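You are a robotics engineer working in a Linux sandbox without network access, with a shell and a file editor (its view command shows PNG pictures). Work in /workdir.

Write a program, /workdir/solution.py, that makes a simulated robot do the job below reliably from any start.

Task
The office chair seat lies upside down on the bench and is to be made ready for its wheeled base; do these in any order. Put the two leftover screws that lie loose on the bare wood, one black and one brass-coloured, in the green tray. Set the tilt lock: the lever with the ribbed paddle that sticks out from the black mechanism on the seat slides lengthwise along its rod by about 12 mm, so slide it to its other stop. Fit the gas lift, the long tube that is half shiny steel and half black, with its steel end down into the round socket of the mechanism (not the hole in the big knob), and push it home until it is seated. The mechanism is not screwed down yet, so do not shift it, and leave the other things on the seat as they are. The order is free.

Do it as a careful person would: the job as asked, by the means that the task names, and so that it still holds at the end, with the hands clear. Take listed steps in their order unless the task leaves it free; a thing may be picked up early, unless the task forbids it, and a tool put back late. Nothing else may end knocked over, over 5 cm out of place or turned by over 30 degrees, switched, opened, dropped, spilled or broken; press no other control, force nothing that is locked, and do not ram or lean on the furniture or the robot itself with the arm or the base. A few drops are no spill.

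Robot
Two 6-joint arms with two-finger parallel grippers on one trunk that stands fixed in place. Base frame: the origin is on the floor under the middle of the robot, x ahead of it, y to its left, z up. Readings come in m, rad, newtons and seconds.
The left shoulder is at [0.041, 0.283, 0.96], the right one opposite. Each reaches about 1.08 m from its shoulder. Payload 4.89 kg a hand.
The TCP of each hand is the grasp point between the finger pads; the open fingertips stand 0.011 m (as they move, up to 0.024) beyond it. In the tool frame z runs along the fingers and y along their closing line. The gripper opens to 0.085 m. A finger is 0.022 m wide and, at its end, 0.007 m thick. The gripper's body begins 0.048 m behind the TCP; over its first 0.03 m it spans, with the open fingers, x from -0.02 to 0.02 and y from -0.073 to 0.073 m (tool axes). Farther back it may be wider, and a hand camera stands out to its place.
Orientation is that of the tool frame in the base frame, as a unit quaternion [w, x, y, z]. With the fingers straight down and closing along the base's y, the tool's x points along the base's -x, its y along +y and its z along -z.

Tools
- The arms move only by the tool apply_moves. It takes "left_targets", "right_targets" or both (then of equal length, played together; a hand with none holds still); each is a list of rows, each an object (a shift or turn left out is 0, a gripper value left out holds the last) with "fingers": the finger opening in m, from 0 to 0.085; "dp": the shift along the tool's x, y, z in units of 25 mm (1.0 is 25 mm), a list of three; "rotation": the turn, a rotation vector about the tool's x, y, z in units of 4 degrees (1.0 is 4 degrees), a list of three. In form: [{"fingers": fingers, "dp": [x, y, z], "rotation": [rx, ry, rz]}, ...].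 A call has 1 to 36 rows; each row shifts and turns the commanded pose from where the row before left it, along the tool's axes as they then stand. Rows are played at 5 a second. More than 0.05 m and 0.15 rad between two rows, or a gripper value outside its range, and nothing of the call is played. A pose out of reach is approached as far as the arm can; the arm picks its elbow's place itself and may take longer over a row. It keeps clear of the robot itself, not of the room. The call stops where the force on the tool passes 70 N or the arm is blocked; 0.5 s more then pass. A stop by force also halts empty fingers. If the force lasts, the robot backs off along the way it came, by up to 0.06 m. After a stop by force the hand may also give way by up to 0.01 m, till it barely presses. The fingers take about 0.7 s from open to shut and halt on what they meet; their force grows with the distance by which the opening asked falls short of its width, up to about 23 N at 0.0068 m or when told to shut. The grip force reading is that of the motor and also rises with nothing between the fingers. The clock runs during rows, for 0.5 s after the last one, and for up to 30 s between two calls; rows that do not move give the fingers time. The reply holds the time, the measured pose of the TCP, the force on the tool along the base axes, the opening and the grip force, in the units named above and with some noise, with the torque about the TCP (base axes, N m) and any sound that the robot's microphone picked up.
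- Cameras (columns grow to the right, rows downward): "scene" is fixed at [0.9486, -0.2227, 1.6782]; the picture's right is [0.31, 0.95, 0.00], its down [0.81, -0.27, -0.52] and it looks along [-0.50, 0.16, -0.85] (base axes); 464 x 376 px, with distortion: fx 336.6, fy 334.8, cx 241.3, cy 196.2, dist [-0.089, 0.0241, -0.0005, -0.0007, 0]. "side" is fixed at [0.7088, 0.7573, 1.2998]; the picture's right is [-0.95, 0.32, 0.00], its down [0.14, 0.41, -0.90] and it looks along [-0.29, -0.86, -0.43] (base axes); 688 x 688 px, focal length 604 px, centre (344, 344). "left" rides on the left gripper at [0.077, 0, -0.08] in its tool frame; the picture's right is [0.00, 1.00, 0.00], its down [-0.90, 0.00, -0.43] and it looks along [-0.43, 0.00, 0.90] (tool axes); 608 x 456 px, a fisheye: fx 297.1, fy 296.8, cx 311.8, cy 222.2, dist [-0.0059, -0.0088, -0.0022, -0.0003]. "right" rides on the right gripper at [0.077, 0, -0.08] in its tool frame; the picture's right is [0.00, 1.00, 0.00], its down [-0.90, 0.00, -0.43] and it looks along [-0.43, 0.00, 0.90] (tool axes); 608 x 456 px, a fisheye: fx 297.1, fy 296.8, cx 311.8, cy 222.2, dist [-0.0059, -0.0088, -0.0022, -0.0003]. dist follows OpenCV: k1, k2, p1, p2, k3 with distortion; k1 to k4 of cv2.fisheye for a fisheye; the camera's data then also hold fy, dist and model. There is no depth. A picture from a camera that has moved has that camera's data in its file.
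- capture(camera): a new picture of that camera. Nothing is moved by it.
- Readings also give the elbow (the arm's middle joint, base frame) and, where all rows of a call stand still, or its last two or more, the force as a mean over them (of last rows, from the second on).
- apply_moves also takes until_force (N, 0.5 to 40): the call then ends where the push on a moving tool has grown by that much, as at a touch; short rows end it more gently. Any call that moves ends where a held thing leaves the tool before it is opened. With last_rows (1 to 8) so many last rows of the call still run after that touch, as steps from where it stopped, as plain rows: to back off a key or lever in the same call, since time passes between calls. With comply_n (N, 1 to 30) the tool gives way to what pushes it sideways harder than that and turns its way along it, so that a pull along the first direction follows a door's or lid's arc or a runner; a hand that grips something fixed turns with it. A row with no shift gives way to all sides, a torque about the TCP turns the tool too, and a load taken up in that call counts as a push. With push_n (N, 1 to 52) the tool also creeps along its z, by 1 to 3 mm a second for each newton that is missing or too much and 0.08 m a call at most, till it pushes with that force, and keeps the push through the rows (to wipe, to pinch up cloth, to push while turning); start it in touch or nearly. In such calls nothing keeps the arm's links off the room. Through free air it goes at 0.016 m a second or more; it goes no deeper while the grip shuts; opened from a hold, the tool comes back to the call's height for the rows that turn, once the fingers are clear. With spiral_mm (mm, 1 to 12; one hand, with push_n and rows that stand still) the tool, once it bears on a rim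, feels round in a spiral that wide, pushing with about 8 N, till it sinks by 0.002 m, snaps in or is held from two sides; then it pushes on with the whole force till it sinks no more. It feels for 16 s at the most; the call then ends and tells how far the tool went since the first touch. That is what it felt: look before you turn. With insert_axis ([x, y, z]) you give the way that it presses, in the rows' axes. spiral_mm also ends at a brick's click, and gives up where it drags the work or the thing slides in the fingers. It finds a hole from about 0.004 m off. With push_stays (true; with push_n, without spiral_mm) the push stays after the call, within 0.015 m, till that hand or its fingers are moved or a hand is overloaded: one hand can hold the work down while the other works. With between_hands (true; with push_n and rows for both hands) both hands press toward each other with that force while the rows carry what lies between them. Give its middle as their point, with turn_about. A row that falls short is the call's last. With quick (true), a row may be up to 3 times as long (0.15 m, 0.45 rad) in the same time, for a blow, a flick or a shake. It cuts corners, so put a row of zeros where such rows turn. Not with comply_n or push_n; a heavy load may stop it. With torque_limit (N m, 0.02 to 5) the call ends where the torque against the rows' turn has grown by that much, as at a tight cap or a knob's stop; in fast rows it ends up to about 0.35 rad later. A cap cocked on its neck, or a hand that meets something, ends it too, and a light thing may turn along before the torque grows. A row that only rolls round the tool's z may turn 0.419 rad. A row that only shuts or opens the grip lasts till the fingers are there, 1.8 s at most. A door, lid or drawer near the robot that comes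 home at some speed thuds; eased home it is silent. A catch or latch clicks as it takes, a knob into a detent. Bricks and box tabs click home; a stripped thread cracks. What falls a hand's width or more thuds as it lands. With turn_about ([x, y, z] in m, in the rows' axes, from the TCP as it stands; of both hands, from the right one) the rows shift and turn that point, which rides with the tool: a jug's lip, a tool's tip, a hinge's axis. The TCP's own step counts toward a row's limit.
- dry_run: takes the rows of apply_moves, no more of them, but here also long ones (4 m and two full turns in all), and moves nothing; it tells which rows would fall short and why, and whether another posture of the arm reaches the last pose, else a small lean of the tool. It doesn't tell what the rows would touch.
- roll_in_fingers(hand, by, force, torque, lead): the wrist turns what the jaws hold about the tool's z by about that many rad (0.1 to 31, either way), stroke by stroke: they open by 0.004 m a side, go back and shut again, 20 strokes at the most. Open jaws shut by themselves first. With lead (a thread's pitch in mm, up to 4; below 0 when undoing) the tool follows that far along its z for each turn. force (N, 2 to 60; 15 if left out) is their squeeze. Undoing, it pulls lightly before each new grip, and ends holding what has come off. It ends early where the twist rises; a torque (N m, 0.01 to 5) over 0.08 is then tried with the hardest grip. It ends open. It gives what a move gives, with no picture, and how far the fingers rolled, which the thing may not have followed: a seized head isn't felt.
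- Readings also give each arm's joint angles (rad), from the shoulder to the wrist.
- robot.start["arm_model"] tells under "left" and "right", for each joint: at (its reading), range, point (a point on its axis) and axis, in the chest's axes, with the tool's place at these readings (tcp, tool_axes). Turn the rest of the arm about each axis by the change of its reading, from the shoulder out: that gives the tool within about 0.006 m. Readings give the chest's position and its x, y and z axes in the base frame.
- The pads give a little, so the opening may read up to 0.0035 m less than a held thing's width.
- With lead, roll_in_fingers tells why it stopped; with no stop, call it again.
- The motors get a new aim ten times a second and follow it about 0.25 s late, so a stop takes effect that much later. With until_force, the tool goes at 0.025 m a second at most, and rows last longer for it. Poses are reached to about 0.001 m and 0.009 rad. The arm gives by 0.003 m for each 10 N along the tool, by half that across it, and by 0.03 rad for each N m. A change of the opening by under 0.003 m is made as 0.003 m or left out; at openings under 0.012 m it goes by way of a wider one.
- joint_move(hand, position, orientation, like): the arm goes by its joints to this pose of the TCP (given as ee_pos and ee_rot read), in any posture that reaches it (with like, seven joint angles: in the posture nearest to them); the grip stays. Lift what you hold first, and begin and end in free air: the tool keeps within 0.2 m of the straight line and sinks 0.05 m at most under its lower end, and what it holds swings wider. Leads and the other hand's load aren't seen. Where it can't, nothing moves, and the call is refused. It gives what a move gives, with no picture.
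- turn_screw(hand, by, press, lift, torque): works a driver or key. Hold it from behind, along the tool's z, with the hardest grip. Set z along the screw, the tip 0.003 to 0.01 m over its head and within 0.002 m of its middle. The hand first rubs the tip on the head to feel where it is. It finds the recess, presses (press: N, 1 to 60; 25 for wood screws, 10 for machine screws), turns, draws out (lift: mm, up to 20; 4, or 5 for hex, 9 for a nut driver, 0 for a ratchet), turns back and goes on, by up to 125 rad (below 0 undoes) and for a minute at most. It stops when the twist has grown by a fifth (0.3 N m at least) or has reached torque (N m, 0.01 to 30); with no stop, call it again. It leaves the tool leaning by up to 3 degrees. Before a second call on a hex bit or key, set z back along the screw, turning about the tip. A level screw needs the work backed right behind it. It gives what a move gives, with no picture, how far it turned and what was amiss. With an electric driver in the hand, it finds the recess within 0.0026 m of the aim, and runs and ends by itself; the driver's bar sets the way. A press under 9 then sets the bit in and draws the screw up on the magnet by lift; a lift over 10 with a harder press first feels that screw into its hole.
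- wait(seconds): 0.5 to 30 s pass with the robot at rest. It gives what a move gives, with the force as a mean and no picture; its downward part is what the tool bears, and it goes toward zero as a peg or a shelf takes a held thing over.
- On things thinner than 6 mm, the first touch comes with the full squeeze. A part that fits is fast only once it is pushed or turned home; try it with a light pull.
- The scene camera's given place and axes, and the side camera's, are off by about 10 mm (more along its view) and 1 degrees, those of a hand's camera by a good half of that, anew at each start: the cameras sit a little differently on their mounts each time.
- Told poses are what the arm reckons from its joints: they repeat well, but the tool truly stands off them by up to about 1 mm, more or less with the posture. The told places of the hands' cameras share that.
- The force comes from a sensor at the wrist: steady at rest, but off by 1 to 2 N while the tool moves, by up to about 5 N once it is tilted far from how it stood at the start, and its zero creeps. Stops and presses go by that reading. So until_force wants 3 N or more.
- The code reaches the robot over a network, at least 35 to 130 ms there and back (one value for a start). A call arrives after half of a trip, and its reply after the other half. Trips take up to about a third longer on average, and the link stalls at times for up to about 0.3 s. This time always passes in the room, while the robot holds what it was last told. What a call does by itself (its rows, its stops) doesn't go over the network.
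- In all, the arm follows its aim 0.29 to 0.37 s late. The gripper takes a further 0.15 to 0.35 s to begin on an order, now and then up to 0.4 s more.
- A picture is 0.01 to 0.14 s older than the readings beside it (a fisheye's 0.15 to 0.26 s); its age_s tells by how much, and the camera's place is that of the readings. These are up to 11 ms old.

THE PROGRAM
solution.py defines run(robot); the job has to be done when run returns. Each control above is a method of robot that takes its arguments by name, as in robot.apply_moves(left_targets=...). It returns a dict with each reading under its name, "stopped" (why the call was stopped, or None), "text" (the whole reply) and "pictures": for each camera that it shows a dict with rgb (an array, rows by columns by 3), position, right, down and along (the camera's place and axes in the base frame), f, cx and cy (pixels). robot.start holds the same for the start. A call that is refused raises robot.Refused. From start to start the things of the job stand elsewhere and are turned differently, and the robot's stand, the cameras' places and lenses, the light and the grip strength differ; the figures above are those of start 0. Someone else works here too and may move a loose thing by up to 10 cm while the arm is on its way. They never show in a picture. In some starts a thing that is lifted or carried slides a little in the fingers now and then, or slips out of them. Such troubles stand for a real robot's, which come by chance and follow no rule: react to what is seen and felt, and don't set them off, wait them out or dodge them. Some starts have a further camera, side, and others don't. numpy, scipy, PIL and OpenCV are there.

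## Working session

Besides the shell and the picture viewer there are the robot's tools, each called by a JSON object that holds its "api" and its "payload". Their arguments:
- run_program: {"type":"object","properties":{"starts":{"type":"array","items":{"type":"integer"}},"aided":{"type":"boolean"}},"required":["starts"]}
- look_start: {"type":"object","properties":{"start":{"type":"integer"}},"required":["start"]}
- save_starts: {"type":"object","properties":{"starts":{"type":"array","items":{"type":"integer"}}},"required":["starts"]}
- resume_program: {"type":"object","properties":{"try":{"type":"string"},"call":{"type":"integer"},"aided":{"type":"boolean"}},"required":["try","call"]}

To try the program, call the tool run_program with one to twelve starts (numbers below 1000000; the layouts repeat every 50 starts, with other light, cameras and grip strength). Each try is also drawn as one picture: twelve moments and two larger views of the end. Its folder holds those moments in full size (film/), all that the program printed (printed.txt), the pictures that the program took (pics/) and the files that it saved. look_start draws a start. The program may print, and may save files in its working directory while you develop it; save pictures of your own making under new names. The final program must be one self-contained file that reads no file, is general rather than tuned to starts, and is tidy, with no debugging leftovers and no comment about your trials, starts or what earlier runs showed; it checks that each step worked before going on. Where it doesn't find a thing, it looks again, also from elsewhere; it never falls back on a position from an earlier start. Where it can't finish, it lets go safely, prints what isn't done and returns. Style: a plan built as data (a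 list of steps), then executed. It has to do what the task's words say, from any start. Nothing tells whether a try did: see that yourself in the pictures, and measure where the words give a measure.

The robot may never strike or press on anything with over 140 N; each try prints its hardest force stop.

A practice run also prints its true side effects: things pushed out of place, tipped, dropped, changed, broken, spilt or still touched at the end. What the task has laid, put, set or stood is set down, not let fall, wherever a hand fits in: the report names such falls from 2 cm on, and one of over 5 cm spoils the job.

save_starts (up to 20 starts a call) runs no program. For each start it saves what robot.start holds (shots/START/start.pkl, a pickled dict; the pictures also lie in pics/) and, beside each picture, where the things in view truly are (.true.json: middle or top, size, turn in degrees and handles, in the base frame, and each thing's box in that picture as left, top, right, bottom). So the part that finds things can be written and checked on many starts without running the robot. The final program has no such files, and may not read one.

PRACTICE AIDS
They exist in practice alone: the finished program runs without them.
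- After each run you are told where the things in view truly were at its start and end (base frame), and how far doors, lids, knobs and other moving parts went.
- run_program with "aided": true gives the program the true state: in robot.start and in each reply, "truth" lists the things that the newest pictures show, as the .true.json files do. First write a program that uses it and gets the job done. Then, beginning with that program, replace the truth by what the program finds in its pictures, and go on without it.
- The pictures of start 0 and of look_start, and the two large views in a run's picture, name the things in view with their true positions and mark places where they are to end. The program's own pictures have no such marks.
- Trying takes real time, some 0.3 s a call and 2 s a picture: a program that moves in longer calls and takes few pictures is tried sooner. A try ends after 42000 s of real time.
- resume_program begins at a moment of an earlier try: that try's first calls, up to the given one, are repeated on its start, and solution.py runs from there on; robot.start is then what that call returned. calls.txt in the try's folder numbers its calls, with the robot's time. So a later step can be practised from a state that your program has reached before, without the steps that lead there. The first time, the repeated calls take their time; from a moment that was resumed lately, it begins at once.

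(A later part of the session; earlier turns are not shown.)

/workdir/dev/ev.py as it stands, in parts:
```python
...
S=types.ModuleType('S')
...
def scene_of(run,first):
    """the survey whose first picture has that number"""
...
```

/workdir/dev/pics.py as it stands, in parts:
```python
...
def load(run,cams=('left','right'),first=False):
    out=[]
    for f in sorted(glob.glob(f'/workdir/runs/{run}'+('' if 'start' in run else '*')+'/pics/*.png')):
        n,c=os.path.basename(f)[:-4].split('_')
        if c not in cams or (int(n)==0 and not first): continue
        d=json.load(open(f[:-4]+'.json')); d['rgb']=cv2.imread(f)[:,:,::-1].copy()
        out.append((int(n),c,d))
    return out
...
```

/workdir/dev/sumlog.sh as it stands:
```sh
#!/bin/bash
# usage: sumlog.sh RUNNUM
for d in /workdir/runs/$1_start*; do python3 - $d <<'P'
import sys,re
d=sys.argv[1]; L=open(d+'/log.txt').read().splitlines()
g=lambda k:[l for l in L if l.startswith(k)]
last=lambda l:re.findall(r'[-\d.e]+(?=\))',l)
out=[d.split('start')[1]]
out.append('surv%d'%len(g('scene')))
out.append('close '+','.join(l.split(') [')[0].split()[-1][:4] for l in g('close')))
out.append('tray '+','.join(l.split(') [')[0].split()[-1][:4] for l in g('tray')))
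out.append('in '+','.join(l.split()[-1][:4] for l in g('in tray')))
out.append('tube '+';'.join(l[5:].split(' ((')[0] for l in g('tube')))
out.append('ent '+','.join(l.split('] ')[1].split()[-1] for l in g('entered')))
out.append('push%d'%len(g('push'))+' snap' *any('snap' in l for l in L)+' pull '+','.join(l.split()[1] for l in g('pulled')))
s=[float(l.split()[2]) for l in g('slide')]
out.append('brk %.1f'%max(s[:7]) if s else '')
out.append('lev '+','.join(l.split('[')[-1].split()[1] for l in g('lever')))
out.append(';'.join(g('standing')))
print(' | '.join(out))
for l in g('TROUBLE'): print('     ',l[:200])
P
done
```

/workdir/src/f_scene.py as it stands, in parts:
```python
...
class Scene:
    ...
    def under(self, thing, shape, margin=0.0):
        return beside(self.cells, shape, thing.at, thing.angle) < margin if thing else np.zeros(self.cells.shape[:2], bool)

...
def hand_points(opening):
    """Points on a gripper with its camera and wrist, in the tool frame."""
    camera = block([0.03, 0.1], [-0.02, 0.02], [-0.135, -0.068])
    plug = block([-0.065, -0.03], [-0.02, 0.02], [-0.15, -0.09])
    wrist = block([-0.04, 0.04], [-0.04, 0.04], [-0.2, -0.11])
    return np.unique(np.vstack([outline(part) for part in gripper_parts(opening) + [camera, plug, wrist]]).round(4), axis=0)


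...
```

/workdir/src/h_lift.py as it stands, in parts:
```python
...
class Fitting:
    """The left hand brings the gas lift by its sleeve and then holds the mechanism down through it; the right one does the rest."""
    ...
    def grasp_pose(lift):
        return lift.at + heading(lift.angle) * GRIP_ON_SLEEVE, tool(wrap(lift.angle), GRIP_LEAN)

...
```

{"api": "run_program", "payload": {"starts": [318,331,407,482,519,528,711,814,925,1002]}}

```text
start 318: the program ran to its end; ended at 283 s after 152 calls; force stops 0; side effects: none; picture: runs/037_start318/film.png
truly, at the start (base frame, m): extra long blackened cross-head screw middle [0.465, -0.035, 0.754], turned -90.0 degrees; green parts tray middle [0.326, -0.022, 0.762], turned 141.0 degrees; brass-coloured cross-head screw middle [0.488, 0.135, 0.764], turned 29.0 degrees; tilt housing middle [0.832, -0.053, 0.856], turned to -0.0 degrees (shut 0.0, open 14.0); scrap of clear wrapping film middle [0.616, -0.225, 0.83], its own corners [[0.596, -0.188, 0.825], [0.586, -0.257, 0.825], [0.635, -0.259, 0.825], [0.644, -0.201, 0.825]], 87% lying open; cross-head screw middle [0.665, -0.265, 0.815], turned -90.0 degrees; gas lift middle [0.535, 0.266, 0.775], turned 90.0 degrees; black screwdriver middle [0.693, -0.17, 0.838], turned -147.0 degrees; long cross-head screw middle [0.706, -0.008, 0.829], turned -37.0 degrees; cross-head screw middle [0.758, 0.14, 0.815], turned -90.0 degrees; cross-head screw middle [0.704, -0.031, 0.829], turned -62.0 degrees; gas lift sleeve middle [0.679, 0.266, 0.775], turned to 0.0 degrees (shut 0.0, open 360.0); cross-head screw middle [0.715, -0.037, 0.829], turned -78.0 degrees; cross-head screw middle [0.799, -0.274, 0.815], turned -90.0 degrees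; gas lift release pin middle [0.386, 0.266, 0.775], slid to -0.0 (shut 0.0, open 0.007); tilt tension knob middle [0.79, -0.047, 0.911], turned to 360.0 degrees (shut 0.0, open 1080.0)
truly, at the end (base frame, m): extra long blackened cross-head screw middle [0.309, -0.009, 0.758], turned -92.0 degrees; green parts tray middle [0.326, -0.022, 0.762], turned 141.0 degrees; brass-coloured cross-head screw middle [0.347, -0.036, 0.758], turned 38.0 degrees; tilt lock slide of the height lever middle [0.893, 0.001, 0.861], slid to 0.012 (shut 0.0, open 0.012); tilt housing middle [0.832, -0.053, 0.856], turned to -0.0 degrees (shut 0.0, open 14.0); cross-head screw middle [0.563, 0.6, 0.758], turned -82.0 degrees; cross-head screw middle [0.568, 0.624, 0.758], turned -126.0 degrees; red screw tray middle [0.58, 0.61, 0.762], turned -90.0 degrees; cross-head screw middle [0.563, 0.642, 0.758], turned -114.0 degrees; cross-head screw middle [0.592, 0.618, 0.758], turned 140.0 degrees; driver bit middle [0.69, 0.612, 0.77], turned to 0.0 degrees (shut 0.0, open 360.0); screw-in key middle [0.69, 0.682, 0.791], slid to -0.0 (shut 0.0, open 0.003); scrap of clear wrapping film middle [0.616, -0.225, 0.83], its own corners [[0.596, -0.188, 0.825], [0.586, -0.257, 0.825], [0.635, -0.26, 0.825], [0.644, -0.201, 0.825]], 86% lying open; cross-head screw middle [0.665, -0.265, 0.815], turned -90.0 degrees; blue washer tray middle [0.58, 0.77, 0.762], turned -90.0 degrees; cordless screwdriver middle [0.69, 0.725, 0.77], turned 180.0 degrees
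truly, parts that move: tilt housing turns from 0 (shut) to 14 (open) degrees: -0 at the start, -0 to -0 on the way, -0 at the end; gas lift sleeve turns from 0 (shut) to 360 (open) degrees: 0 at the start, -0.4 to 0.1 on the way, -0.4 at the end; gas lift release pin slides from 0 (shut) to 7 (open) mm: -0 at the start, -0 to -0 on the way, -0 at the end; tilt tension knob turns from 0 (shut) to 1080 (open) degrees: 360 at the start, 360 to 360 on the way, 360 at the end; left front armrest thread slides from 0 (shut) to 0 (open) mm: -0 at the start, -0 to -0 on the way, -0 at the end; height lever turns from 0 (shut) to 25 (open) degrees: -0 at the start, -0 to -0 on the way, -0 at the end; right bench drawer slides from 0 (shut) to 330 (open) mm: 0 at the start, 0 to 0 on the way, 0 at the end; front right plate thread slides from 0 (shut) to 0 (open) mm: -0 at the start, -0 to -0 on the way, -0 at the end
all done

start 331: the program ran to its end; ended at 292 s after 164 calls; force stops 0; side effects: none; picture: runs/037_start331/film.png
truly, at the start (base frame, m): extra long blackened cross-head screw middle [0.415, -0.035, 0.754], turned -90.0 degrees; green parts tray middle [0.287, -0.149, 0.762], turned 65.0 degrees; brass-coloured cross-head screw middle [0.317, -0.035, 0.764], turned 137.0 degrees; tilt housing middle [0.782, -0.053, 0.856], turned to -0.0 degrees (shut 0.0, open 14.0); scrap of clear wrapping film middle [0.566, -0.225, 0.83], its own corners [[0.546, -0.188, 0.825], [0.536, -0.256, 0.825], [0.585, -0.259, 0.825], [0.594, -0.2, 0.825]], 87% lying open; cross-head screw middle [0.615, -0.265, 0.815], turned -90.0 degrees; cross-head screw middle [0.708, 0.14, 0.815], turned -90.0 degrees; long cross-head screw middle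 [0.656, -0.008, 0.829], turned -37.0 degrees; gas lift middle [0.485, 0.266, 0.775], turned 90.0 degrees; cross-head screw middle [0.654, -0.031, 0.829], turned -62.0 degrees; tilt tension knob middle [0.74, -0.046, 0.911], turned to 360.0 degrees (shut 0.0, open 1080.0); gas lift sleeve middle [0.629, 0.266, 0.775], turned to 0.0 degrees (shut 0.0, open 360.0); black screwdriver middle [0.643, -0.17, 0.838], turned -147.0 degrees; cross-head screw middle [0.665, -0.037, 0.829], turned -77.0 degrees; cross-head screw middle [0.749, -0.274, 0.815], turned -90.0 degrees; cross-head screw middle [0.759, 0.063, 0.829], turned 62.0 degrees
truly, at the end (base frame, m): extra long blackened cross-head screw middle [0.293, -0.13, 0.758], turned -93.0 degrees; green parts tray middle [0.287, -0.149, 0.762], turned 65.0 degrees; brass-coloured cross-head screw middle [0.285, -0.169, 0.759], turned 82.0 degrees; tilt lock slide of the height lever middle [0.842, 0.002, 0.861], slid to 0.012 (shut 0.0, open 0.012); tilt housing middle [0.781, -0.053, 0.856], turned to -0.0 degrees (shut 0.0, open 14.0); cross-head screw middle [0.615, -0.265, 0.815], turned -90.0 degrees; scrap of clear wrapping film middle [0.565, -0.225, 0.83], its own corners [[0.546, -0.188, 0.825], [0.536, -0.256, 0.825], [0.585, -0.259, 0.825], [0.594, -0.2, 0.825]], 87% lying open
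truly, parts that move: tilt housing turns from 0 (shut) to 14 (open) degrees: -0 at the start, -0 to -0 on the way, -0 at the end; tilt tension knob turns from 0 (shut) to 1080 (open) degrees: 360 at the start, 360 to 360 on the way, 360 at the end; gas lift sleeve turns from 0 (shut) to 360 (open) degrees: 0 at the start, 0 to 0.2 on the way, 0.2 at the end; sliding end of the gas lift slides from 0 (shut) to 85 (open) mm: 0.5 at the start, 0.2 to 1 on the way, 1 at the end; left front armrest thread slides from 0 (shut) to 0 (open) mm: -0 at the start, -0 to -0 on the way, -0 at the end; height lever turns from 0 (shut) to 25 (open) degrees: -0 at the start, -0 to -0 on the way, -0 at the end; right rear armrest thread slides from 0 (shut) to 0 (open) mm: -0 at the start, -0 to -0 on the way, -0 at the end; gas lift release pin slides from 0 (shut) to 7 (open) mm: -0 at the start, -0 to -0 on the way, -0 at the end
all done

start 407: the program ran to its end; ended at 277 s after 149 calls; force stops 0; side effects: none; picture: runs/037_start407/film.png
truly, at the start (base frame, m): extra long blackened cross-head screw middle [0.415, -0.035, 0.754], turned -90.0 degrees; green parts tray middle [0.319, -0.203, 0.762], turned -74.0 degrees; brass-coloured cross-head screw middle [0.382, 0.048, 0.764], turned -109.0 degrees; tilt housing middle [0.782, -0.053, 0.856], turned to -0.0 degrees (shut 0.0, open 14.0); cross-head screw middle [0.708, 0.14, 0.815], turned -90.0 degrees; cross-head screw middle [0.615, -0.265, 0.815], turned -90.0 degrees; left front armrest thread middle [0.575, 0.15, 0.79], slid to -0.0 (shut 0.0, open 0.0); scrap of clear wrapping film middle [0.566, -0.225, 0.83], its own corners [[0.546, -0.188, 0.825], [0.536, -0.256, 0.825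], [0.585, -0.259, 0.825], [0.594, -0.2, 0.825]], 87% lying open; gas lift sleeve middle [0.629, 0.266, 0.775], turned to 0.0 degrees (shut 0.0, open 360.0); sliding end of the gas lift middle [0.68, 0.266, 0.775], slid to 0.0005 (shut 0.0, open 0.085); cross-head screw middle [0.759, 0.063, 0.829], turned 62.0 degrees; long cross-head screw middle [0.656, -0.008, 0.829], turned -37.0 degrees; cross-head screw middle [0.754, 0.042, 0.829], turned 18.0 degrees; tilt tension knob middle [0.74, -0.046, 0.911], turned to 360.0 degrees (shut 0.0, open 1080.0); gas lift middle [0.485, 0.266, 0.775], turned 90.0 degrees; cross-head screw middle [0.773, 0.04, 0.829], turned -11.0 degrees
truly, at the end (base frame, m): extra long blackened cross-head screw middle [0.314, -0.183, 0.758], turned -92.0 degrees; green parts tray middle [0.319, -0.203, 0.762], turned -74.0 degrees; brass-coloured cross-head screw middle [0.333, -0.224, 0.759], turned -76.0 degrees; tilt lock slide of the height lever middle [0.842, 0.002, 0.861], slid to 0.012 (shut 0.0, open 0.012); tilt housing middle [0.781, -0.052, 0.856], turned to -0.0 degrees (shut 0.0, open 14.0); cross-head screw middle [0.523, 0.575, 0.758], turned 174.0 degrees; cross-head screw middle [0.513, 0.6, 0.758], turned -82.0 degrees; cross-head screw middle [0.551, 0.577, 0.758], turned -54.0 degrees; red screw tray middle [0.53, 0.61, 0.762], turned -90.0 degrees; cross-head screw middle [0.542, 0.619, 0.758], turned 140.0 degrees; cross-head screw middle [0.615, -0.265, 0.815], turned -90.0 degrees; scrap of clear wrapping film middle [0.565, -0.225, 0.83], its own corners [[0.546, -0.188, 0.825], [0.536, -0.256, 0.825], [0.585, -0.259, 0.825], [0.594, -0.2, 0.825]], 87% lying open
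truly, parts that move: tilt housing turns from 0 (shut) to 14 (open) degrees: -0 at the start, -0 to -0 on the way, -0 at the end; left front armrest thread slides from 0 (shut) to 0 (open) mm: -0 at the start, -0 to -0 on the way, -0 at the end; gas lift sleeve turns from 0 (shut) to 360 (open) degrees: 0 at the start, 0 to 0.2 on the way, 0.2 at the end; sliding end of the gas lift slides from 0 (shut) to 85 (open) mm: 0.5 at the start, 0.3 to 1.1 on the way, 1 at the end; tilt tension knob turns from 0 (shut) to 1080 (open) degrees: 360 at the start, 360 to 360 on the way, 360 at the end; height lever turns from 0 (shut) to 25 (open) degrees: -0 at the start, -0 to -0 on the way, -0 at the end; right rear armrest thread slides from 0 (shut) to 0 (open) mm: -0 at the start, -0 to -0 on the way, -0 at the end; gas lift release pin slides from 0 (shut) to 7 (open) mm: -0 at the start, -0 to -0 on the way, -0 at the end
all done

start 482: the program ran to its end; ended at 273 s after 150 calls; force stops 0; side effects: none; picture: runs/037_start482/film.png
truly, at the start (base frame, m): extra long blackened cross-head screw middle [0.415, -0.035, 0.754], turned -90.0 degrees; green parts tray middle [0.3, -0.215, 0.762], turned -153.0 degrees; brass-coloured cross-head screw middle [0.391, 0.05, 0.764], turned -95.0 degrees; tilt housing middle [0.782, -0.053, 0.856], turned to -0.0 degrees (shut 0.0, open 14.0); scrap of clear wrapping film middle [0.566, -0.225, 0.83], its own corners [[0.546, -0.188, 0.825], [0.536, -0.257, 0.825], [0.585, -0.259, 0.825], [0.594, -0.201, 0.825]], 87% lying open; cross-head screw middle [0.615, -0.265, 0.815], turned -90.0 degrees; black screwdriver middle [0.643, -0.17, 0.838], turned -147.0 degrees; tilt tension knob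 middle [0.74, -0.047, 0.911], turned to 360.0 degrees (shut 0.0, open 1080.0); cross-head screw middle [0.749, -0.274, 0.815], turned -90.0 degrees; washer middle [0.669, -0.049, 0.826], turned -90.0 degrees; height lever middle [0.824, -0.265, 0.87], turned to -0.0 degrees (shut 0.0, open 25.0); cross-head screw middle [0.665, -0.037, 0.829], turned -78.0 degrees; cross-head screw middle [0.654, -0.031, 0.829], turned -62.0 degrees; long cross-head screw middle [0.656, -0.008, 0.829], turned -37.0 degrees; cross-head screw middle [0.708, 0.14, 0.815], turned -90.0 degrees; gas lift middle [0.485, 0.266, 0.775], turned 90.0 degrees
truly, at the end (base frame, m): extra long blackened cross-head screw middle [0.32, -0.205, 0.758], turned -97.0 degrees; green parts tray middle [0.3, -0.215, 0.762], turned -153.0 degrees; brass-coloured cross-head screw middle [0.286, -0.227, 0.759], turned -61.0 degrees; tilt lock slide of the height lever middle [0.844, 0.001, 0.861], slid to 0.012 (shut 0.0, open 0.012); tilt housing middle [0.782, -0.054, 0.856], turned to -0.0 degrees (shut 0.0, open 14.0); driver bit middle [0.64, 0.612, 0.77], turned to 0.0 degrees (shut 0.0, open 360.0); cross-head screw middle [0.615, -0.265, 0.815], turned -90.0 degrees; scrap of clear wrapping film middle [0.565, -0.225, 0.83], its own corners [[0.546, -0.188, 0.825], [0.536, -0.256, 0.825], [0.585, -0.259, 0.825], [0.594, -0.2, 0.825]], 87% lying open; blue washer tray middle [0.53, 0.77, 0.762], turned -90.0 degrees; cordless screwdriver middle [0.64, 0.725, 0.77], turned 180.0 degrees
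truly, parts that move: tilt housing turns from 0 (shut) to 14 (open) degrees: -0 at the start, -0 to -0 on the way, -0 at the end; tilt tension knob turns from 0 (shut) to 1080 (open) degrees: 360 at the start, 360 to 360 on the way, 360 at the end; height lever turns from 0 (shut) to 25 (open) degrees: -0 at the start, -0 to -0 on the way, -0 at the end; gas lift sleeve turns from 0 (shut) to 360 (open) degrees: 0 at the start, 0 to 0.3 on the way, 0.3 at the end; left front armrest thread slides from 0 (shut) to 0 (open) mm: -0 at the start, -0 to -0 on the way, -0 at the end; right rear armrest thread slides from 0 (shut) to 0 (open) mm: -0 at the start, -0 to -0 on the way, -0 at the end; tilt lock slide of the height lever slides from 0 (shut) to 12 (open) mm: 0 at the start, 0 to 12 on the way, 12 at the end; gas lift release pin slides from 0 (shut) to 7 (open) mm: -0 at the start, -0 to -0 on the way, -0 at the end
all done

start 519: the program ran to its end; ended at 279 s after 150 calls; force stops 0; side effects: none; picture: runs/037_start519/film.png
truly, at the start (base frame, m): extra long blackened cross-head screw middle [0.415, -0.035, 0.754], turned -90.0 degrees; green parts tray middle [0.278, -0.198, 0.762], turned 166.0 degrees; brass-coloured cross-head screw middle [0.383, 0.229, 0.764], turned 103.0 degrees; tilt housing middle [0.782, -0.053, 0.856], turned to -0.0 degrees (shut 0.0, open 14.0); cross-head screw middle [0.615, -0.265, 0.815], turned -90.0 degrees; scrap of clear wrapping film middle [0.566, -0.225, 0.83], its own corners [[0.546, -0.188, 0.825], [0.536, -0.257, 0.825], [0.585, -0.259, 0.825], [0.594, -0.201, 0.825]], 87% lying open; cross-head screw middle [0.749, -0.274, 0.815], turned -90.0 degrees; height lever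 middle [0.824, -0.265, 0.87], turned to -0.0 degrees (shut 0.0, open 25.0); left front armrest thread middle [0.575, 0.15, 0.79], slid to -0.0 (shut 0.0, open 0.0); cross-head screw middle [0.708, 0.14, 0.815], turned -90.0 degrees; long cross-head screw middle [0.656, -0.008, 0.829], turned -37.0 degrees; tilt tension knob middle [0.74, -0.047, 0.911], turned to 360.0 degrees (shut 0.0, open 1080.0); gas lift middle [0.485, 0.266, 0.775], turned 90.0 degrees; cross-head screw middle [0.654, -0.031, 0.829], turned -62.0 degrees; black screwdriver middle [0.643, -0.17, 0.838], turned -147.0 degrees; gas lift sleeve middle [0.629, 0.266, 0.775], turned to 0.0 degrees (shut 0.0, open 360.0)
truly, at the end (base frame, m): extra long blackened cross-head screw middle [0.259, -0.192, 0.758], turned -33.0 degrees; green parts tray middle [0.278, -0.198, 0.762], turned 166.0 degrees; brass-coloured cross-head screw middle [0.297, -0.198, 0.758], turned 159.0 degrees; tilt housing middle [0.782, -0.053, 0.856], turned to -0.0 degrees (shut 0.0, open 14.0); red screw tray middle [0.53, 0.61, 0.762], turned -90.0 degrees; driver bit middle [0.64, 0.612, 0.77], turned to 0.0 degrees (shut 0.0, open 360.0); cross-head screw middle [0.615, -0.265, 0.815], turned -90.0 degrees; scrap of clear wrapping film middle [0.566, -0.225, 0.83], its own corners [[0.546, -0.188, 0.825], [0.536, -0.256, 0.825], [0.585, -0.259, 0.825], [0.594, -0.2, 0.825]], 87% lying open; blue washer tray middle [0.53, 0.77, 0.762], turned -90.0 degrees; cordless screwdriver middle [0.64, 0.725, 0.77], turned 180.0 degrees
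truly, parts that move: tilt housing turns from 0 (shut) to 14 (open) degrees: -0 at the start, -0 to -0 on the way, -0 at the end; height lever turns from 0 (shut) to 25 (open) degrees: -0 at the start, -0 to -0 on the way, -0 at the end; left front armrest thread slides from 0 (shut) to 0 (open) mm: -0 at the start, -0 to -0 on the way, -0 at the end; tilt tension knob turns from 0 (shut) to 1080 (open) degrees: 360 at the start, 360 to 360 on the way, 360 at the end; gas lift sleeve turns from 0 (shut) to 360 (open) degrees: 0 at the start, -0.1 to 0 on the way, -0.1 at the end; sliding end of the gas lift slides from 0 (shut) to 85 (open) mm: 0.5 at the start, 0.3 to 1 on the way, 1 at the end; tilt lock slide of the height lever slides from 0 (shut) to 12 (open) mm: 0 at the start, 0 to 0 on the way, 0 at the end; right rear armrest thread slides from 0 (shut) to 0 (open) mm: -0 at the start, -0 to -0 on the way, -0 at the end
all done

start 528: the program ran to its end; ended at 281 s after 144 calls; force stops 0; side effects: none; picture: runs/037_start528/film.png
truly, at the start (base frame, m): extra long blackened cross-head screw middle [0.515, -0.085, 0.754], turned -90.0 degrees; green parts tray middle [0.443, -0.282, 0.762], turned -33.0 degrees; brass-coloured cross-head screw middle [0.387, -0.144, 0.764], turned 72.0 degrees; tilt housing middle [0.882, -0.103, 0.856], turned to -0.0 degrees (shut 0.0, open 14.0); scrap of clear wrapping film middle [0.666, -0.275, 0.83], its own corners [[0.646, -0.238, 0.825], [0.636, -0.307, 0.825], [0.685, -0.309, 0.825], [0.694, -0.251, 0.825]], 87% lying open; cross-head screw middle [0.715, -0.315, 0.815], turned -90.0 degrees; black screwdriver middle [0.743, -0.22, 0.838], turned -147.0 degrees; gas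 lift middle [0.585, 0.216, 0.775], turned 90.0 degrees; cross-head screw middle [0.849, -0.324, 0.815], turned -90.0 degrees; long cross-head screw middle [0.756, -0.058, 0.829], turned -37.0 degrees; cross-head screw middle [0.754, -0.081, 0.829], turned -62.0 degrees; height lever middle [0.924, -0.315, 0.87], turned to -0.0 degrees (shut 0.0, open 25.0); tilt tension knob middle [0.84, -0.097, 0.911], turned to 360.0 degrees (shut 0.0, open 1080.0); cross-head screw middle [0.765, -0.087, 0.829], turned -78.0 degrees
truly, at the end (base frame, m): extra long blackened cross-head screw middle [0.426, -0.271, 0.758], turned -93.0 degrees; green parts tray middle [0.443, -0.282, 0.762], turned -33.0 degrees; brass-coloured cross-head screw middle [0.465, -0.3, 0.759], turned 60.0 degrees; tilt lock slide of the height lever middle [0.943, -0.048, 0.861], slid to 0.012 (shut 0.0, open 0.012); tilt housing middle [0.882, -0.103, 0.856], turned to -0.0 degrees (shut 0.0, open 14.0); cross-head screw middle [0.613, 0.55, 0.758], turned -82.0 degrees; cross-head screw middle [0.624, 0.524, 0.758], turned 174.0 degrees; cross-head screw middle [0.618, 0.574, 0.758], turned -126.0 degrees; cross-head screw middle [0.613, 0.592, 0.758], turned -114.0 degrees; red screw tray middle [0.63, 0.56, 0.762], turned -90.0 degrees; cross-head screw middle [0.642, 0.568, 0.758], turned 140.0 degrees; cross-head screw middle [0.651, 0.527, 0.758], turned -54.0 degrees; scrap of clear wrapping film middle [0.665, -0.275, 0.83], its own corners [[0.645, -0.238, 0.825], [0.635, -0.306, 0.825], [0.685, -0.309, 0.825], [0.694, -0.25, 0.825]], 87% lying open; blue washer tray middle [0.63, 0.72, 0.762], turned -90.0 degrees; driver bit middle [0.74, 0.562, 0.77], turned to 0.0 degrees (shut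 0.0, open 360.0); cross-head screw middle [0.714, -0.315, 0.815], turned -90.0 degrees
truly, parts that move: tilt housing turns from 0 (shut) to 14 (open) degrees: -0 at the start, -0 to -0 on the way, -0 at the end; height lever turns from 0 (shut) to 25 (open) degrees: -0 at the start, -0 to -0 on the way, -0 at the end; tilt tension knob turns from 0 (shut) to 1080 (open) degrees: 360 at the start, 360 to 360 on the way, 360 at the end; gas lift sleeve turns from 0 (shut) to 360 (open) degrees: 0 at the start, 0 to 0.1 on the way, 0.1 at the end; tilt lock slide of the height lever slides from 0 (shut) to 12 (open) mm: 0 at the start, 0 to 12 on the way, 12 at the end; left front armrest thread slides from 0 (shut) to 0 (open) mm: -0 at the start, -0 to -0 on the way, -0 at the end; gas lift release pin slides from 0 (shut) to 7 (open) mm: -0 at the start, -0 to -0 on the way, -0 at the end; right bench drawer slides from 0 (shut) to 330 (open) mm: 0 at the start, 0 to 0 on the way, 0 at the end
all done

start 711: the program ran to its end; ended at 412 s after 213 calls; force stops 0; side effects: none; picture: runs/037_start711/film.png
truly, at the start (base frame, m): extra long blackened cross-head screw middle [0.465, -0.085, 0.754], turned -90.0 degrees; green parts tray middle [0.283, -0.283, 0.762], turned 82.0 degrees; brass-coloured cross-head screw middle [0.433, -0.12, 0.764], turned -45.0 degrees; tilt housing middle [0.832, -0.103, 0.856], turned to -0.0 degrees (shut 0.0, open 14.0); cross-head screw middle [0.758, 0.09, 0.815], turned -90.0 degrees; left front armrest thread middle [0.625, 0.1, 0.79], slid to -0.0 (shut 0.0, open 0.0); gas lift sleeve middle [0.679, 0.216, 0.775], turned to 0.0 degrees (shut 0.0, open 360.0); scrap of clear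 wrapping film middle [0.616, -0.275, 0.83], its own corners [[0.596, -0.238, 0.825], [0.586, -0.306, 0.825], [0.635, -0.309, 0.825], [0.644, -0.25, 0.825]], 87% lying open; cross-head screw middle [0.665, -0.315, 0.815], turned -90.0 degrees; gas lift middle [0.535, 0.216, 0.775], turned 90.0 degrees; cross-head screw middle [0.809, 0.013, 0.829], turned 62.0 degrees; long cross-head screw middle [0.706, -0.058, 0.829], turned -37.0 degrees; cross-head screw middle [0.804, -0.008, 0.829], turned 18.0 degrees; tilt tension knob middle [0.79, -0.096, 0.911], turned to 360.0 degrees (shut 0.0, open 1080.0); cross-head screw middle [0.823, -0.01, 0.829], turned -11.0 degrees; cross-head screw middle [0.704, -0.081, 0.829], turned -62.0 degrees
truly, at the end (base frame, m): extra long blackened cross-head screw middle [0.286, -0.264, 0.758], turned -134.0 degrees; green parts tray middle [0.283, -0.283, 0.762], turned 82.0 degrees; brass-coloured cross-head screw middle [0.286, -0.303, 0.759], turned -81.0 degrees; tilt housing middle [0.831, -0.103, 0.856], turned to -0.0 degrees (shut 0.0, open 14.0); cross-head screw middle [0.563, 0.55, 0.758], turned -82.0 degrees; cross-head screw middle [0.568, 0.574, 0.758], turned -126.0 degrees; cross-head screw middle [0.563, 0.592, 0.758], turned -114.0 degrees; red screw tray middle [0.58, 0.56, 0.762], turned -90.0 degrees; cross-head screw middle [0.592, 0.569, 0.758], turned 140.0 degrees; cross-head screw middle [0.601, 0.527, 0.758], turned -54.0 degrees; scrap of clear wrapping film middle [0.616, -0.275, 0.83], its own corners [[0.596, -0.238, 0.825], [0.586, -0.306, 0.825], [0.635, -0.309, 0.825], [0.644, -0.25, 0.825]], 87% lying open; screw-in key middle [0.69, 0.632, 0.791], slid to -0.0 (shut 0.0, open 0.003); driver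 bit middle [0.69, 0.563, 0.77], turned to 0.0 degrees (shut 0.0, open 360.0); cross-head screw middle [0.665, -0.315, 0.815], turned -90.0 degrees; screw-out key middle [0.69, 0.658, 0.791], slid to -0.0 (shut 0.0, open 0.003); washer middle [0.558, 0.727, 0.755], turned -90.0 degrees
truly, parts that move: tilt housing turns from 0 (shut) to 14 (open) degrees: -0 at the start, -0 to -0 on the way, -0 at the end; left front armrest thread slides from 0 (shut) to 0 (open) mm: -0 at the start, -0 to -0 on the way, -0 at the end; gas lift sleeve turns from 0 (shut) to 360 (open) degrees: 0 at the start, 0 to 0.3 on the way, 0.2 at the end; tilt tension knob turns from 0 (shut) to 1080 (open) degrees: 360 at the start, 360 to 360 on the way, 360 at the end; height lever turns from 0 (shut) to 25 (open) degrees: -0 at the start, -0 to -0 on the way, -0 at the end; tilt lock slide of the height lever slides from 0 (shut) to 12 (open) mm: 0 at the start, 0 to 0 on the way, 0 at the end; front right plate thread slides from 0 (shut) to 0 (open) mm: -0 at the start, -0 to -0 on the way, -0 at the end; gas lift release pin slides from 0 (shut) to 7 (open) mm: -0 at the start, -0 to -0 on the way, -0 at the end
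put the black screw in the tray: the right hand did not get to [ 0.286 -0.263  0.812] (stopped in row 6 (right hand): the held thing left the tool; the commanded pose is now the measured one)
stand the gas lift in the socket: the left hand did not get to [0.447 0.212 1.   ] (stopped in row 20 (left hand): the held thing left the tool; the commanded pose is now the measured one)
all done

start 814: the program ran to its end; ended at 267 s after 145 calls; force stops 0; side effects: none; picture: runs/037_start814/film.png
truly, at the start (base frame, m): extra long blackened cross-head screw middle [0.465, 0.015, 0.754], turned -90.0 degrees; green parts tray middle [0.403, -0.106, 0.762], turned -113.0 degrees; brass-coloured cross-head screw middle [0.509, -0.071, 0.764], turned 140.0 degrees; tilt housing middle [0.832, -0.003, 0.856], turned to -0.0 degrees (shut 0.0, open 14.0); cross-head screw middle [0.665, -0.215, 0.815], turned -90.0 degrees; scrap of clear wrapping film middle [0.616, -0.175, 0.83], its own corners [[0.596, -0.138, 0.825], [0.586, -0.207, 0.825], [0.635, -0.209, 0.825], [0.644, -0.151, 0.825]], 87% lying open; cross-head screw middle [0.799, -0.224, 0.815], turned -90.0 degrees; height lever middle [0.874, -0.215, 0.87], turned to -0.0 degrees (shut 0.0, open 25.0); left front armrest thread middle [0.625, 0.2, 0.79], slid to -0.0 (shut 0.0, open 0.0); black screwdriver middle [0.693, -0.12, 0.838], turned -147.0 degrees; cross-head screw middle [0.758, 0.19, 0.815], turned -90.0 degrees; long cross-head screw middle [0.706, 0.042, 0.829], turned -37.0 degrees; tilt tension knob middle [0.79, 0.003, 0.911], turned to 360.0 degrees (shut 0.0, open 1080.0); cross-head screw middle [0.704, 0.019, 0.829], turned -62.0 degrees; gas lift middle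 [0.535, 0.316, 0.775], turned 90.0 degrees; cross-head screw middle [0.715, 0.013, 0.829], turned -78.0 degrees
truly, at the end (base frame, m): extra long blackened cross-head screw middle [0.407, -0.083, 0.758], turned -80.0 degrees; green parts tray middle [0.4, -0.101, 0.762], turned -113.0 degrees; brass-coloured cross-head screw middle [0.399, -0.112, 0.758], turned 67.0 degrees; tilt lock slide of the height lever middle [0.893, 0.051, 0.861], slid to 0.012 (shut 0.0, open 0.012); tilt housing middle [0.831, -0.003, 0.856], turned to -0.0 degrees (shut 0.0, open 14.0); cross-head screw middle [0.563, 0.65, 0.758], turned -82.0 degrees; cross-head screw middle [0.601, 0.627, 0.758], turned -54.0 degrees; red screw tray middle [0.58, 0.66, 0.762], turned -90.0 degrees; cross-head screw middle [0.592, 0.668, 0.758], turned 140.0 degrees; cross-head screw middle [0.563, 0.692, 0.758], turned -114.0 degrees; driver bit middle [0.69, 0.662, 0.77], turned to 0.0 degrees (shut 0.0, open 360.0); washer middle [0.563, 0.806, 0.755], turned -90.0 degrees
truly, parts that move: tilt housing turns from 0 (shut) to 14 (open) degrees: -0 at the start, -0 to -0 on the way, -0 at the end; height lever turns from 0 (shut) to 25 (open) degrees: -0 at the start, -0 to -0 on the way, -0 at the end; left front armrest thread slides from 0 (shut) to 0 (open) mm: -0 at the start, -0 to -0 on the way, -0 at the end; tilt tension knob turns from 0 (shut) to 1080 (open) degrees: 360 at the start, 360 to 360 on the way, 360 at the end; gas lift sleeve turns from 0 (shut) to 360 (open) degrees: 0 at the start, 0 to 0.3 on the way, 0.3 at the end; sliding end of the gas lift slides from 0 (shut) to 85 (open) mm: 0.5 at the start, 0.3 to 1 on the way, 1 at the end; right rear armrest thread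 slides from 0 (shut) to 0 (open) mm: -0 at the start, -0 to -0 on the way, -0 at the end; gas lift release pin slides from 0 (shut) to 7 (open) mm: -0 at the start, -0 to -0 on the way, -0 at the end
all done

start 925: the program ran to its end; ended at 281 s after 148 calls; force stops 0; side effects: none; picture: runs/037_start925/film.png
truly, at the start (base frame, m): extra long blackened cross-head screw middle [0.465, -0.035, 0.754], turned -90.0 degrees; green parts tray middle [0.341, -0.205, 0.762], turned 40.0 degrees; brass-coloured cross-head screw middle [0.414, 0.198, 0.764], turned 170.0 degrees; tilt housing middle [0.832, -0.053, 0.856], turned to -0.0 degrees (shut 0.0, open 14.0); scrap of clear wrapping film middle [0.616, -0.225, 0.83], its own corners [[0.596, -0.188, 0.825], [0.586, -0.257, 0.825], [0.635, -0.259, 0.825], [0.644, -0.201, 0.825]], 87% lying open; cross-head screw middle [0.665, -0.265, 0.815], turned -90.0 degrees; black screwdriver middle [0.693, -0.17, 0.838], turned -147.0 degrees; cross-head screw middle [0.799, -0.274, 0.815], turned -90.0 degrees; height lever middle [0.874, -0.265, 0.87], turned to -0.0 degrees (shut 0.0, open 25.0); left front armrest thread middle [0.625, 0.15, 0.79], slid to -0.0 (shut 0.0, open 0.0); gas lift middle [0.535, 0.266, 0.775], turned 90.0 degrees; tilt tension knob middle [0.79, -0.047, 0.911], turned to 360.0 degrees (shut 0.0, open 1080.0); washer middle [0.719, -0.049, 0.826], turned -90.0 degrees; gas lift sleeve middle [0.679, 0.266, 0.775], turned to 0.0 degrees (shut 0.0, open 360.0); cross-head screw middle [0.758, 0.14, 0.815], turned -90.0 degrees; cross-head screw middle [0.715, -0.037, 0.829], turned -78.0 degrees
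truly, at the end (base frame, m): extra long blackened cross-head screw middle [0.358, -0.192, 0.758], turned -79.0 degrees; green parts tray middle [0.341, -0.205, 0.762], turned 40.0 degrees; brass-coloured cross-head screw middle [0.337, -0.223, 0.759], turned -73.0 degrees; tilt lock slide of the height lever middle [0.893, 0.002, 0.861], slid to 0.012 (shut 0.0, open 0.012); tilt housing middle [0.832, -0.053, 0.856], turned to -0.0 degrees (shut 0.0, open 14.0); cross-head screw middle [0.574, 0.574, 0.758], turned 174.0 degrees; cross-head screw middle [0.563, 0.6, 0.758], turned -82.0 degrees; red screw tray middle [0.58, 0.61, 0.762], turned -90.0 degrees; cross-head screw middle [0.601, 0.577, 0.758], turned -54.0 degrees; cross-head screw middle [0.592, 0.618, 0.758], turned 140.0 degrees; scrap of clear wrapping film middle [0.616, -0.225, 0.83], its own corners [[0.596, -0.188, 0.825], [0.586, -0.256, 0.825], [0.635, -0.259, 0.825], [0.644, -0.2, 0.825]], 86% lying open
truly, parts that move: tilt housing turns from 0 (shut) to 14 (open) degrees: -0 at the start, -0 to -0 on the way, -0 at the end; height lever turns from 0 (shut) to 25 (open) degrees: -0 at the start, -0 to -0 on the way, -0 at the end; left front armrest thread slides from 0 (shut) to 0 (open) mm: -0 at the start, -0 to -0 on the way, -0 at the end; tilt tension knob turns from 0 (shut) to 1080 (open) degrees: 360 at the start, 360 to 360 on the way, 360 at the end; gas lift sleeve turns from 0 (shut) to 360 (open) degrees: 0 at the start, -0.1 to 0 on the way, -0 at the end; sliding end of the gas lift slides from 0 (shut) to 85 (open) mm: 0.5 at the start, 0.3 to 1.1 on the way, 1 at the end; gas lift release pin slides from 0 (shut) to 7 (open) mm: -0 at the start, -0 to -0 on the way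, -0 at the end; right bench drawer slides from 0 (shut) to 330 (open) mm: 0 at the start, 0 to 0 on the way, 0 at the end
all done

start 1002: the program ran to its end; ended at 361 s after 186 calls; force stops 0; side effects: none; picture: runs/037_start1002/film.png
truly, at the start (base frame, m): extra long blackened cross-head screw middle [0.515, -0.035, 0.754], turned -90.0 degrees; green parts tray middle [0.335, -0.119, 0.762], turned 105.0 degrees; brass-coloured cross-head screw middle [0.538, 0.224, 0.764], turned -10.0 degrees; tilt lock slide of the height lever middle [0.942, -0.01, 0.861], slid to 0.0 (shut 0.0, open 0.012); tilt housing middle [0.882, -0.053, 0.856], turned to -0.0 degrees (shut 0.0, open 14.0); scrap of clear wrapping film middle [0.666, -0.225, 0.83], its own corners [[0.646, -0.188, 0.825], [0.636, -0.257, 0.825], [0.685, -0.259, 0.825], [0.694, -0.201, 0.825]], 87% lying open; black screwdriver middle [0.743, -0.17, 0.838], turned -147.0 degrees; gas lift middle [0.585, 0.266, 0.775], turned 90.0 degrees; long cross-head screw middle [0.756, -0.008, 0.829], turned -37.0 degrees; cross-head screw middle [0.754, -0.031, 0.829], turned -62.0 degrees; tilt tension knob middle [0.84, -0.047, 0.911], turned to 360.0 degrees (shut 0.0, open 1080.0); cross-head screw middle [0.808, 0.14, 0.815], turned -90.0 degrees; cross-head screw middle [0.765, -0.037, 0.829], turned -78.0 degrees; washer middle [0.769, -0.049, 0.826], turned -90.0 degrees; gas lift sleeve middle [0.729, 0.266, 0.775], turned to 0.0 degrees (shut 0.0, open 360.0)
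truly, at the end (base frame, m): extra long blackened cross-head screw middle [0.33, -0.101, 0.758], turned -92.0 degrees; green parts tray middle [0.335, -0.119, 0.762], turned 105.0 degrees; brass-coloured cross-head screw middle [0.348, -0.141, 0.758], turned -126.0 degrees; tilt lock slide of the height lever middle [0.943, 0.002, 0.861], slid to 0.012 (shut 0.0, open 0.012); tilt housing middle [0.882, -0.053, 0.856], turned to -0.0 degrees (shut 0.0, open 14.0); cross-head screw middle [0.624, 0.574, 0.758], turned 174.0 degrees; cross-head screw middle [0.613, 0.6, 0.758], turned -82.0 degrees; cross-head screw middle [0.618, 0.624, 0.758], turned -126.0 degrees; red screw tray middle [0.63, 0.61, 0.762], turned -90.0 degrees; cross-head screw middle [0.613, 0.642, 0.758], turned -114.0 degrees; cross-head screw middle [0.651, 0.577, 0.758], turned -54.0 degrees; cross-head screw middle [0.642, 0.618, 0.758], turned 140.0 degrees; driver bit middle [0.74, 0.612, 0.77], turned to 0.0 degrees (shut 0.0, open 360.0); scrap of clear wrapping film middle [0.665, -0.225, 0.83], its own corners [[0.646, -0.188, 0.825], [0.636, -0.257, 0.825], [0.685, -0.259, 0.825], [0.694, -0.201, 0.825]], 87% lying open
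truly, parts that move: tilt lock slide of the height lever slides from 0 (shut) to 12 (open) mm: 0 at the start, 0 to 12 on the way, 12 at the end; tilt housing turns from 0 (shut) to 14 (open) degrees: -0 at the start, -0 to -0 on the way, -0 at the end; tilt tension knob turns from 0 (shut) to 1080 (open) degrees: 360 at the start, 360 to 360 on the way, 360 at the end; gas lift sleeve turns from 0 (shut) to 360 (open) degrees: 0 at the start, -1 to 0 on the way, -0.8 at the end; sliding end of the gas lift slides from 0 (shut) to 85 (open) mm: 0.5 at the start, 0.3 to 1 on the way, 1 at the end; height lever turns from 0 (shut) to 25 (open) degrees: -0 at the start, -0 to -0 on the way, -0 at the end; left front armrest thread slides from 0 (shut) to 0 (open) mm: -0 at the start, -0 to -0 on the way, -0 at the end; gas lift release pin slides from 0 (shut) to 7 (open) mm: -0 at the start, -0 to -0 on the way, -0 at the end
all done
```

```bash
cd /workdir && cp solution.py v/sol_037.py && rm -rf v/src_037 && cp -r src v/src_037 && dev/sumlog.sh 037 | cut -c1-260; grep -h "^way\|^drag" runs/037_*/log.txt | cut -c1-80
```

```text
1002 | surv2 | close 0.84,0.76 | tray 0.61,0.43 | in 0.88,0.88 | tube [2.215 1.452 0.5] [-0.0044 -0.0029 1] 0.4315 | ent -32.1 | push0 snap pull -13.66 | brk 6.7 | lev -6.674,5.713 | standing [0.0059 0.0134 0.9999] 0.4704
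318 | surv1 | close 0.80,0.86 | tray 0.54,0.55 | in 0.86,0.87 | tube [7.144 -3.964 2.503] [-0.03 0.0144 0.9994] 0.3726;[-0.3203 0.5028 -1] [0.0009 0.0052 1] 0.3694 | ent -31.47 | push0 snap pull -14.22 | brk 7.0 | lev -7.347,5.437 | standing [0.0067 0.0158 0.9
331 | surv1 | close 0.85,0.78 | tray 0.66,0.48 | in 0.86,0.87 | tube [5.279 -2.401 3.999] [-0.0169 0.0104 0.9998] 0.5166;[0.6224 0.1835 -0.5] [0 0 1] 0.4998 | ent -29.13 | push0 snap pull -13.98 | brk 7.2 | lev -5.834,6.659 | standing [0.0078 0.0151 0.9999] 0.
407 | surv1 | close 0.87,0.72 | tray 0.50,0.52 | in 0.88,0.88 | tube [3.249 0.0622 3.501] [-0.0045 -0.0027 1] 0.5911 | ent -30.57 | push0 snap pull -14.15 | brk 7.4 | lev -6.085,6.409 | standing [0.0059 0.0106 0.9999] 0.4854
482 | surv1 | close 0.87,0.75 | tray 0.69,0.36 | in 0.86,0.88 | tube [0.541 0.772 2.5] [-0.0069 -0.0039 1] 0.5452 | ent -29.49 | push0 snap pull -16.16 | brk 7.2 | lev -6.969,5.589 | standing [0.0083 0.0117 0.9999] 0.5102
519 | surv1 | close 0.79,0.67 | tray 0.61,0.59 | in 0.82,0.88 | tube [-0.3909 0.2512 -2.5] [0.0096 -0.0035 0.9999] 0.3685 | ent -30.27 | push0 snap pull -14.62 | brk 5.9 | lev -6.676,6.097 | standing [0.0125 0.0149 0.9998] 0.3769
528 | surv1 | close 0.85,0.71 | tray 0.44,0.56 | in 0.86,0.90 | tube [4.12 -0.6369 4.498] [-0.0075 0.0047 1] 0.4883 | ent -31.02 | push0 snap pull -16.19 | brk 6.9 | lev -6.3,6.608 | standing [0.0081 0.0148 0.9999] 0.4343
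711 | surv3 | close 0.83,0.82,0.72 | tray 0.37,0.26 | in 0.87,0.88 | tube [-0.2446 1.025 0.5] [0.0118 -0.002 0.9999] 0.5272 | ent -30.94 | push0 snap pull -14.78 | brk 7.3 | lev -6.612,5.709 | standing [0.0083 0.0148 0.9999] 0.4561
      TROUBLE Trouble the right hand did not get to [ 0.286 -0.263  0.812] (stopped in row 6 (right hand): the held thing left the tool; the commanded pose is now the measured one)
      TROUBLE Trouble the left hand did not get to [0.447 0.212 1.   ] (stopped in row 20 (left hand): the held thing left the tool; the commanded pose is now the measured one)
814 | surv1 | close 0.82,0.66 | tray 0.64,0.49 | in 0.84,0.89 | tube [2.48 2.019 3] [-0.0017 -0.0077 1] 0.4706 | ent -31.1 | push0 snap pull -14.05 | brk 7.1 | lev -7.377,4.655 | standing [0.0097 0.0169 0.9998] 0.3849
925 | surv1 | close 0.82,0.83 | tray 0.69,0.36 | in 0.86,0.89 | tube [-1.79 1.452 2] [0.0025 -0.0103 0.9999] 0.4965 | ent -30.39 | push0 snap pull -14.69 | brk 6.9 | lev -6.242,6.438 | standing [0.006 0.0133 0.9999] 0.467
drag (([0.6115 0.2641 0.7845] [-0.9999 -0.014 0 -0.014 0.9999 0 0 0 -1]) [-0.000
dragged [-0.603 58.93 -0.4948] 0.0272 [-0.49 -4.66 2.67]
way [0.498 0.32 1.001] 0.8
way [0.498 0.2647 0.9999] 0.8
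way [0.497 0.2654 0.9992] 0.8
way [0.4975 0.2654 1] 0.8
way [0.4985 0.2654 0.9991] 0.8
way [0.497 0.2654 1] 0.8
way [0.496 0.213 0.9998] 0.8
way [0.447 0.2115 1] 0.8
way [0.4732 0.1858 1] 7.6
way [0.4975 0.3127 1] 0.8
way [0.4975 0.2632 0.9992] 0.8
```

```bash
cd /workdir; sed -n '1,/stand the gas/p' runs/037_start814/log.txt | sed 's/the force on the tool changed.*tool got//' | cut -c1-250; echo; grep -A8 "stand the gas" runs/037_start1002/log.txt | sed 's/the force on the tool changed.*tool got//' | cut -c1-200; cat > /tmp/d.py <<'E'
from ev import *
sc,V=scene_of('037_start1002',0)
room=sc.room('lift'); hand=S.hand_points(S.SLEEVE_OPENING); g=S.Fitting.grasp_pose(sc.lift)
pts=g[0]+hand@g[1].T; d=room(pts); print(sc.lift,d.min(),pts[d.argmin()])
im=np.zeros(sc.seat.shape+(3,),np.uint8); im[sc.bare]=(60,120,180); im[sc.seat]=(90,90,90); im[sc.clutter]=(0,0,255); im[sc.under(sc.lift,S.LIFT_SHAPE)]=(0,255,0)
cv2.imwrite('/workdir/v/m1002.png',cv2.resize(im[::-1,::-1],None,fx=2,fy=2,interpolation=0))
E
dev/py /tmp/d.py
```

```text
== put the black screw in the tray
scene 0.7501 ([0.403 -0.1075 0.7751] 67.4 0.8756) ([0.5905 0.314 0.7751] 0.8 0.7357) ([0.8695 -0.0035 0.8781] -7 0.9943) {black:([0.464 0.0145 0.7551] 18 False 0.694) brass:([0.5075 -0.071 0.7761] 0 True 0.7531)}
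close black right 18 0 ([0.4646 0.0151 0.7551] 18 False 0.8244) [0.6 0.6 0]
stopped: stopped in row 8 (right hand):  56.6 [0.4495 0.5199 1.08] [0.464 0.0169 0.7732] 0.0851 0.0304
touch [-0.3 2 -2.144] [0.11 0.02 0.81]
gripped 0.0056 [-0.4 2.1 -1.144] [0.16 0.14 0.6]
tray ([0.402 -0.107 0.7751] 67.4 0.6488) [-1 0.5 0] release [0.4098 -0.087 0.7783] 30 -1 4
lowered [0.3348 0.1481 -0.0664] 0.0056
in tray black ([0.3995 -0.1015 0.7751] 67.4 0.9425) ([0.4082 -0.0823 0.7571] 30 False 0.8447)
== put the brass screw in the tray
close brass right 0 0 ([0.5074 -0.0718 0.7761] 0 True 0.665) [-0.1 -0.8 0]
gripped 0.0116 [0.65 -0.2 -0.9438] [0.73 -0.37 0.61]
tray ([0.4 -0.101 0.7751] 67.4 0.4901) [0.5 0.5 0] release [0.4029 -0.1231 0.7851] -15 -0.866 4
stopped: stopped in row 13 (right hand):  104.1 [0.4495 0.5199 1.08] [0.4026 -0.1235 0.7868] 0.0851 0.0116
lowered [-0.3403 -0.3519 1.801] 0.0116
in tray brass ([0.4 -0.101 0.7751] 67.4 0.892) ([0.4003 -0.1126 0.7571] 0 False 0.8976)
== stand the gas lift in the socket

== stand the gas lift in the socket
drag (([0.6115 0.2641 0.7845] [-0.9999 -0.014 0 -0.014 0.9999 0 0 0 -1]) [-0.0008 0.06 0])
lift close ([0.641 0.265 0.7755] 0.8 0.5808) [-0.4999 0.486 0] [0.6115 0.2641 0.7845]
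dragged [-0.603 58.93 -0.4948] 0.0272 [-0.49 -4.66 2.67]
scene 0.7507 ([0.3365 -0.1195 0.7757] 105 0.7419) ([0.641 0.322 0.7757] 0.8 0.7577) ([0.919 -0.0545 0.8787] -4 0.9879) {black:None brass:None}
way [0.498 0.32 1.001] 0.8
lift close ([0.641 0.324 0.7757] 0.8 0.5658) [0 1.993 0] [0.663 0.3223 0.7757]
held 0.002 0.5824
held 0.0025 0.8568
Thing(at=array([0.6415, 0.2645, 0.7755]), angle=np.float64(0.7999999999999989), score=np.float32(0.757819)) 0.011855518907641683 [0.6966 0.1979 0.8346]
```

View /workdir/v/m1002.png

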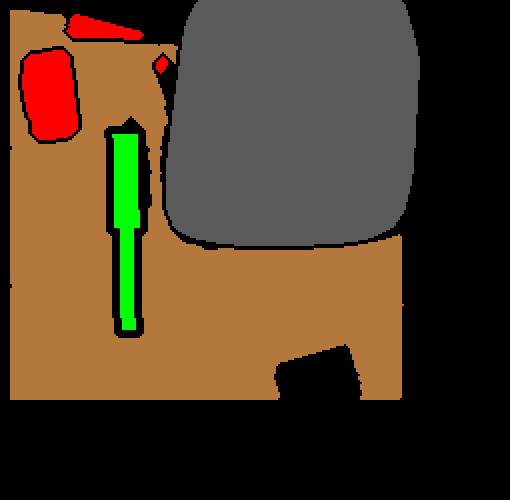

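```bash
cd /workdir && awk '$2>100 && $2<150' runs/037_start1002/calls.txt | awk '{printf "%s:%s:%s ", $1,$2,substr($4,1,3)}'; echo; grep -E "close|tray \(" runs/037_start1002/log.txt | cut -c1-170; ls runs/037_start1002; python3 - <<'E'
import json,glob
for f in sorted(glob.glob('/workdir/runs/037_start1002/pics/*_left.json'))[6:12]:
    d=json.load(open(f)); print(f[-14:],[round(x,3) for x in d['position']],[round(x,2) for x in d['right']])
E
```

```text
48:101.4:app 49:103.0:app 50:105.6:app 51:106.0:dry 52:111.7:app 53:111.8:cap 54:115.5:app 55:116.9:app 56:119.3:app 57:121.9:app 58:124.7:app 59:124.8:cap 60:127.7:app 61:127.8:cap 62:128.6:dry 63:128.7:dry 64:128.9:dry 65:129.0:dry 66:129.2:dry 67:129.3:dry 68:129.5:dry 69:129.6:dry 70:129.8:dry 71:129.9:dry 72:130.5:dry 73:135.7:app 74:135.8:cap 75:138.1:app 76:139.7:app 77:144.7:app 78:146.1:app 79:148.7:app 
close black right 18 0 ([0.5138 -0.0346 0.7555] 18 False 0.8487) [-2.2 -0.1 0]
tray ([0.334 -0.119 0.7755] 105 0.6161) [-1 0.5 0] release [0.3303 -0.1003 0.7786] 15 -1 4
close brass left -90 0 ([0.5384 0.2234 0.7765] 0 True 0.7642) [-0.1 -0.1 0]
tray ([0.336 -0.12 0.7755] 106.6 0.4374) [2 -1 0] release [0.3428 -0.1488 0.7859] -75 -0.866 4
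lift close ([0.641 0.265 0.7755] 0.8 0.5808) [-0.4999 0.486 0] [0.6115 0.2641 0.7845]
lift close ([0.641 0.324 0.7757] 0.8 0.5658) [0 1.993 0] [0.663 0.3223 0.7757]
calls.txt
film
film.png
log.txt
pics
printed.txt
solution.py
/020_left.json [0.547, 0.241, 1.081] [-0.76, -0.65, 0.0]
/056_left.json [0.539, 0.301, 0.976] [1.0, 0.0, 0.0]
/067_left.json [0.337, -0.123, 0.933] [0.97, 0.26, -0.0]
/074_left.json [0.279, -0.05, 0.986] [0.77, 0.64, -0.0]
/077_left.json [0.246, -0.117, 0.986] [0.0, 1.0, 0.0]
/091_left.json [0.617, 0.267, 0.997] [-0.01, 1.0, -0.0]
```

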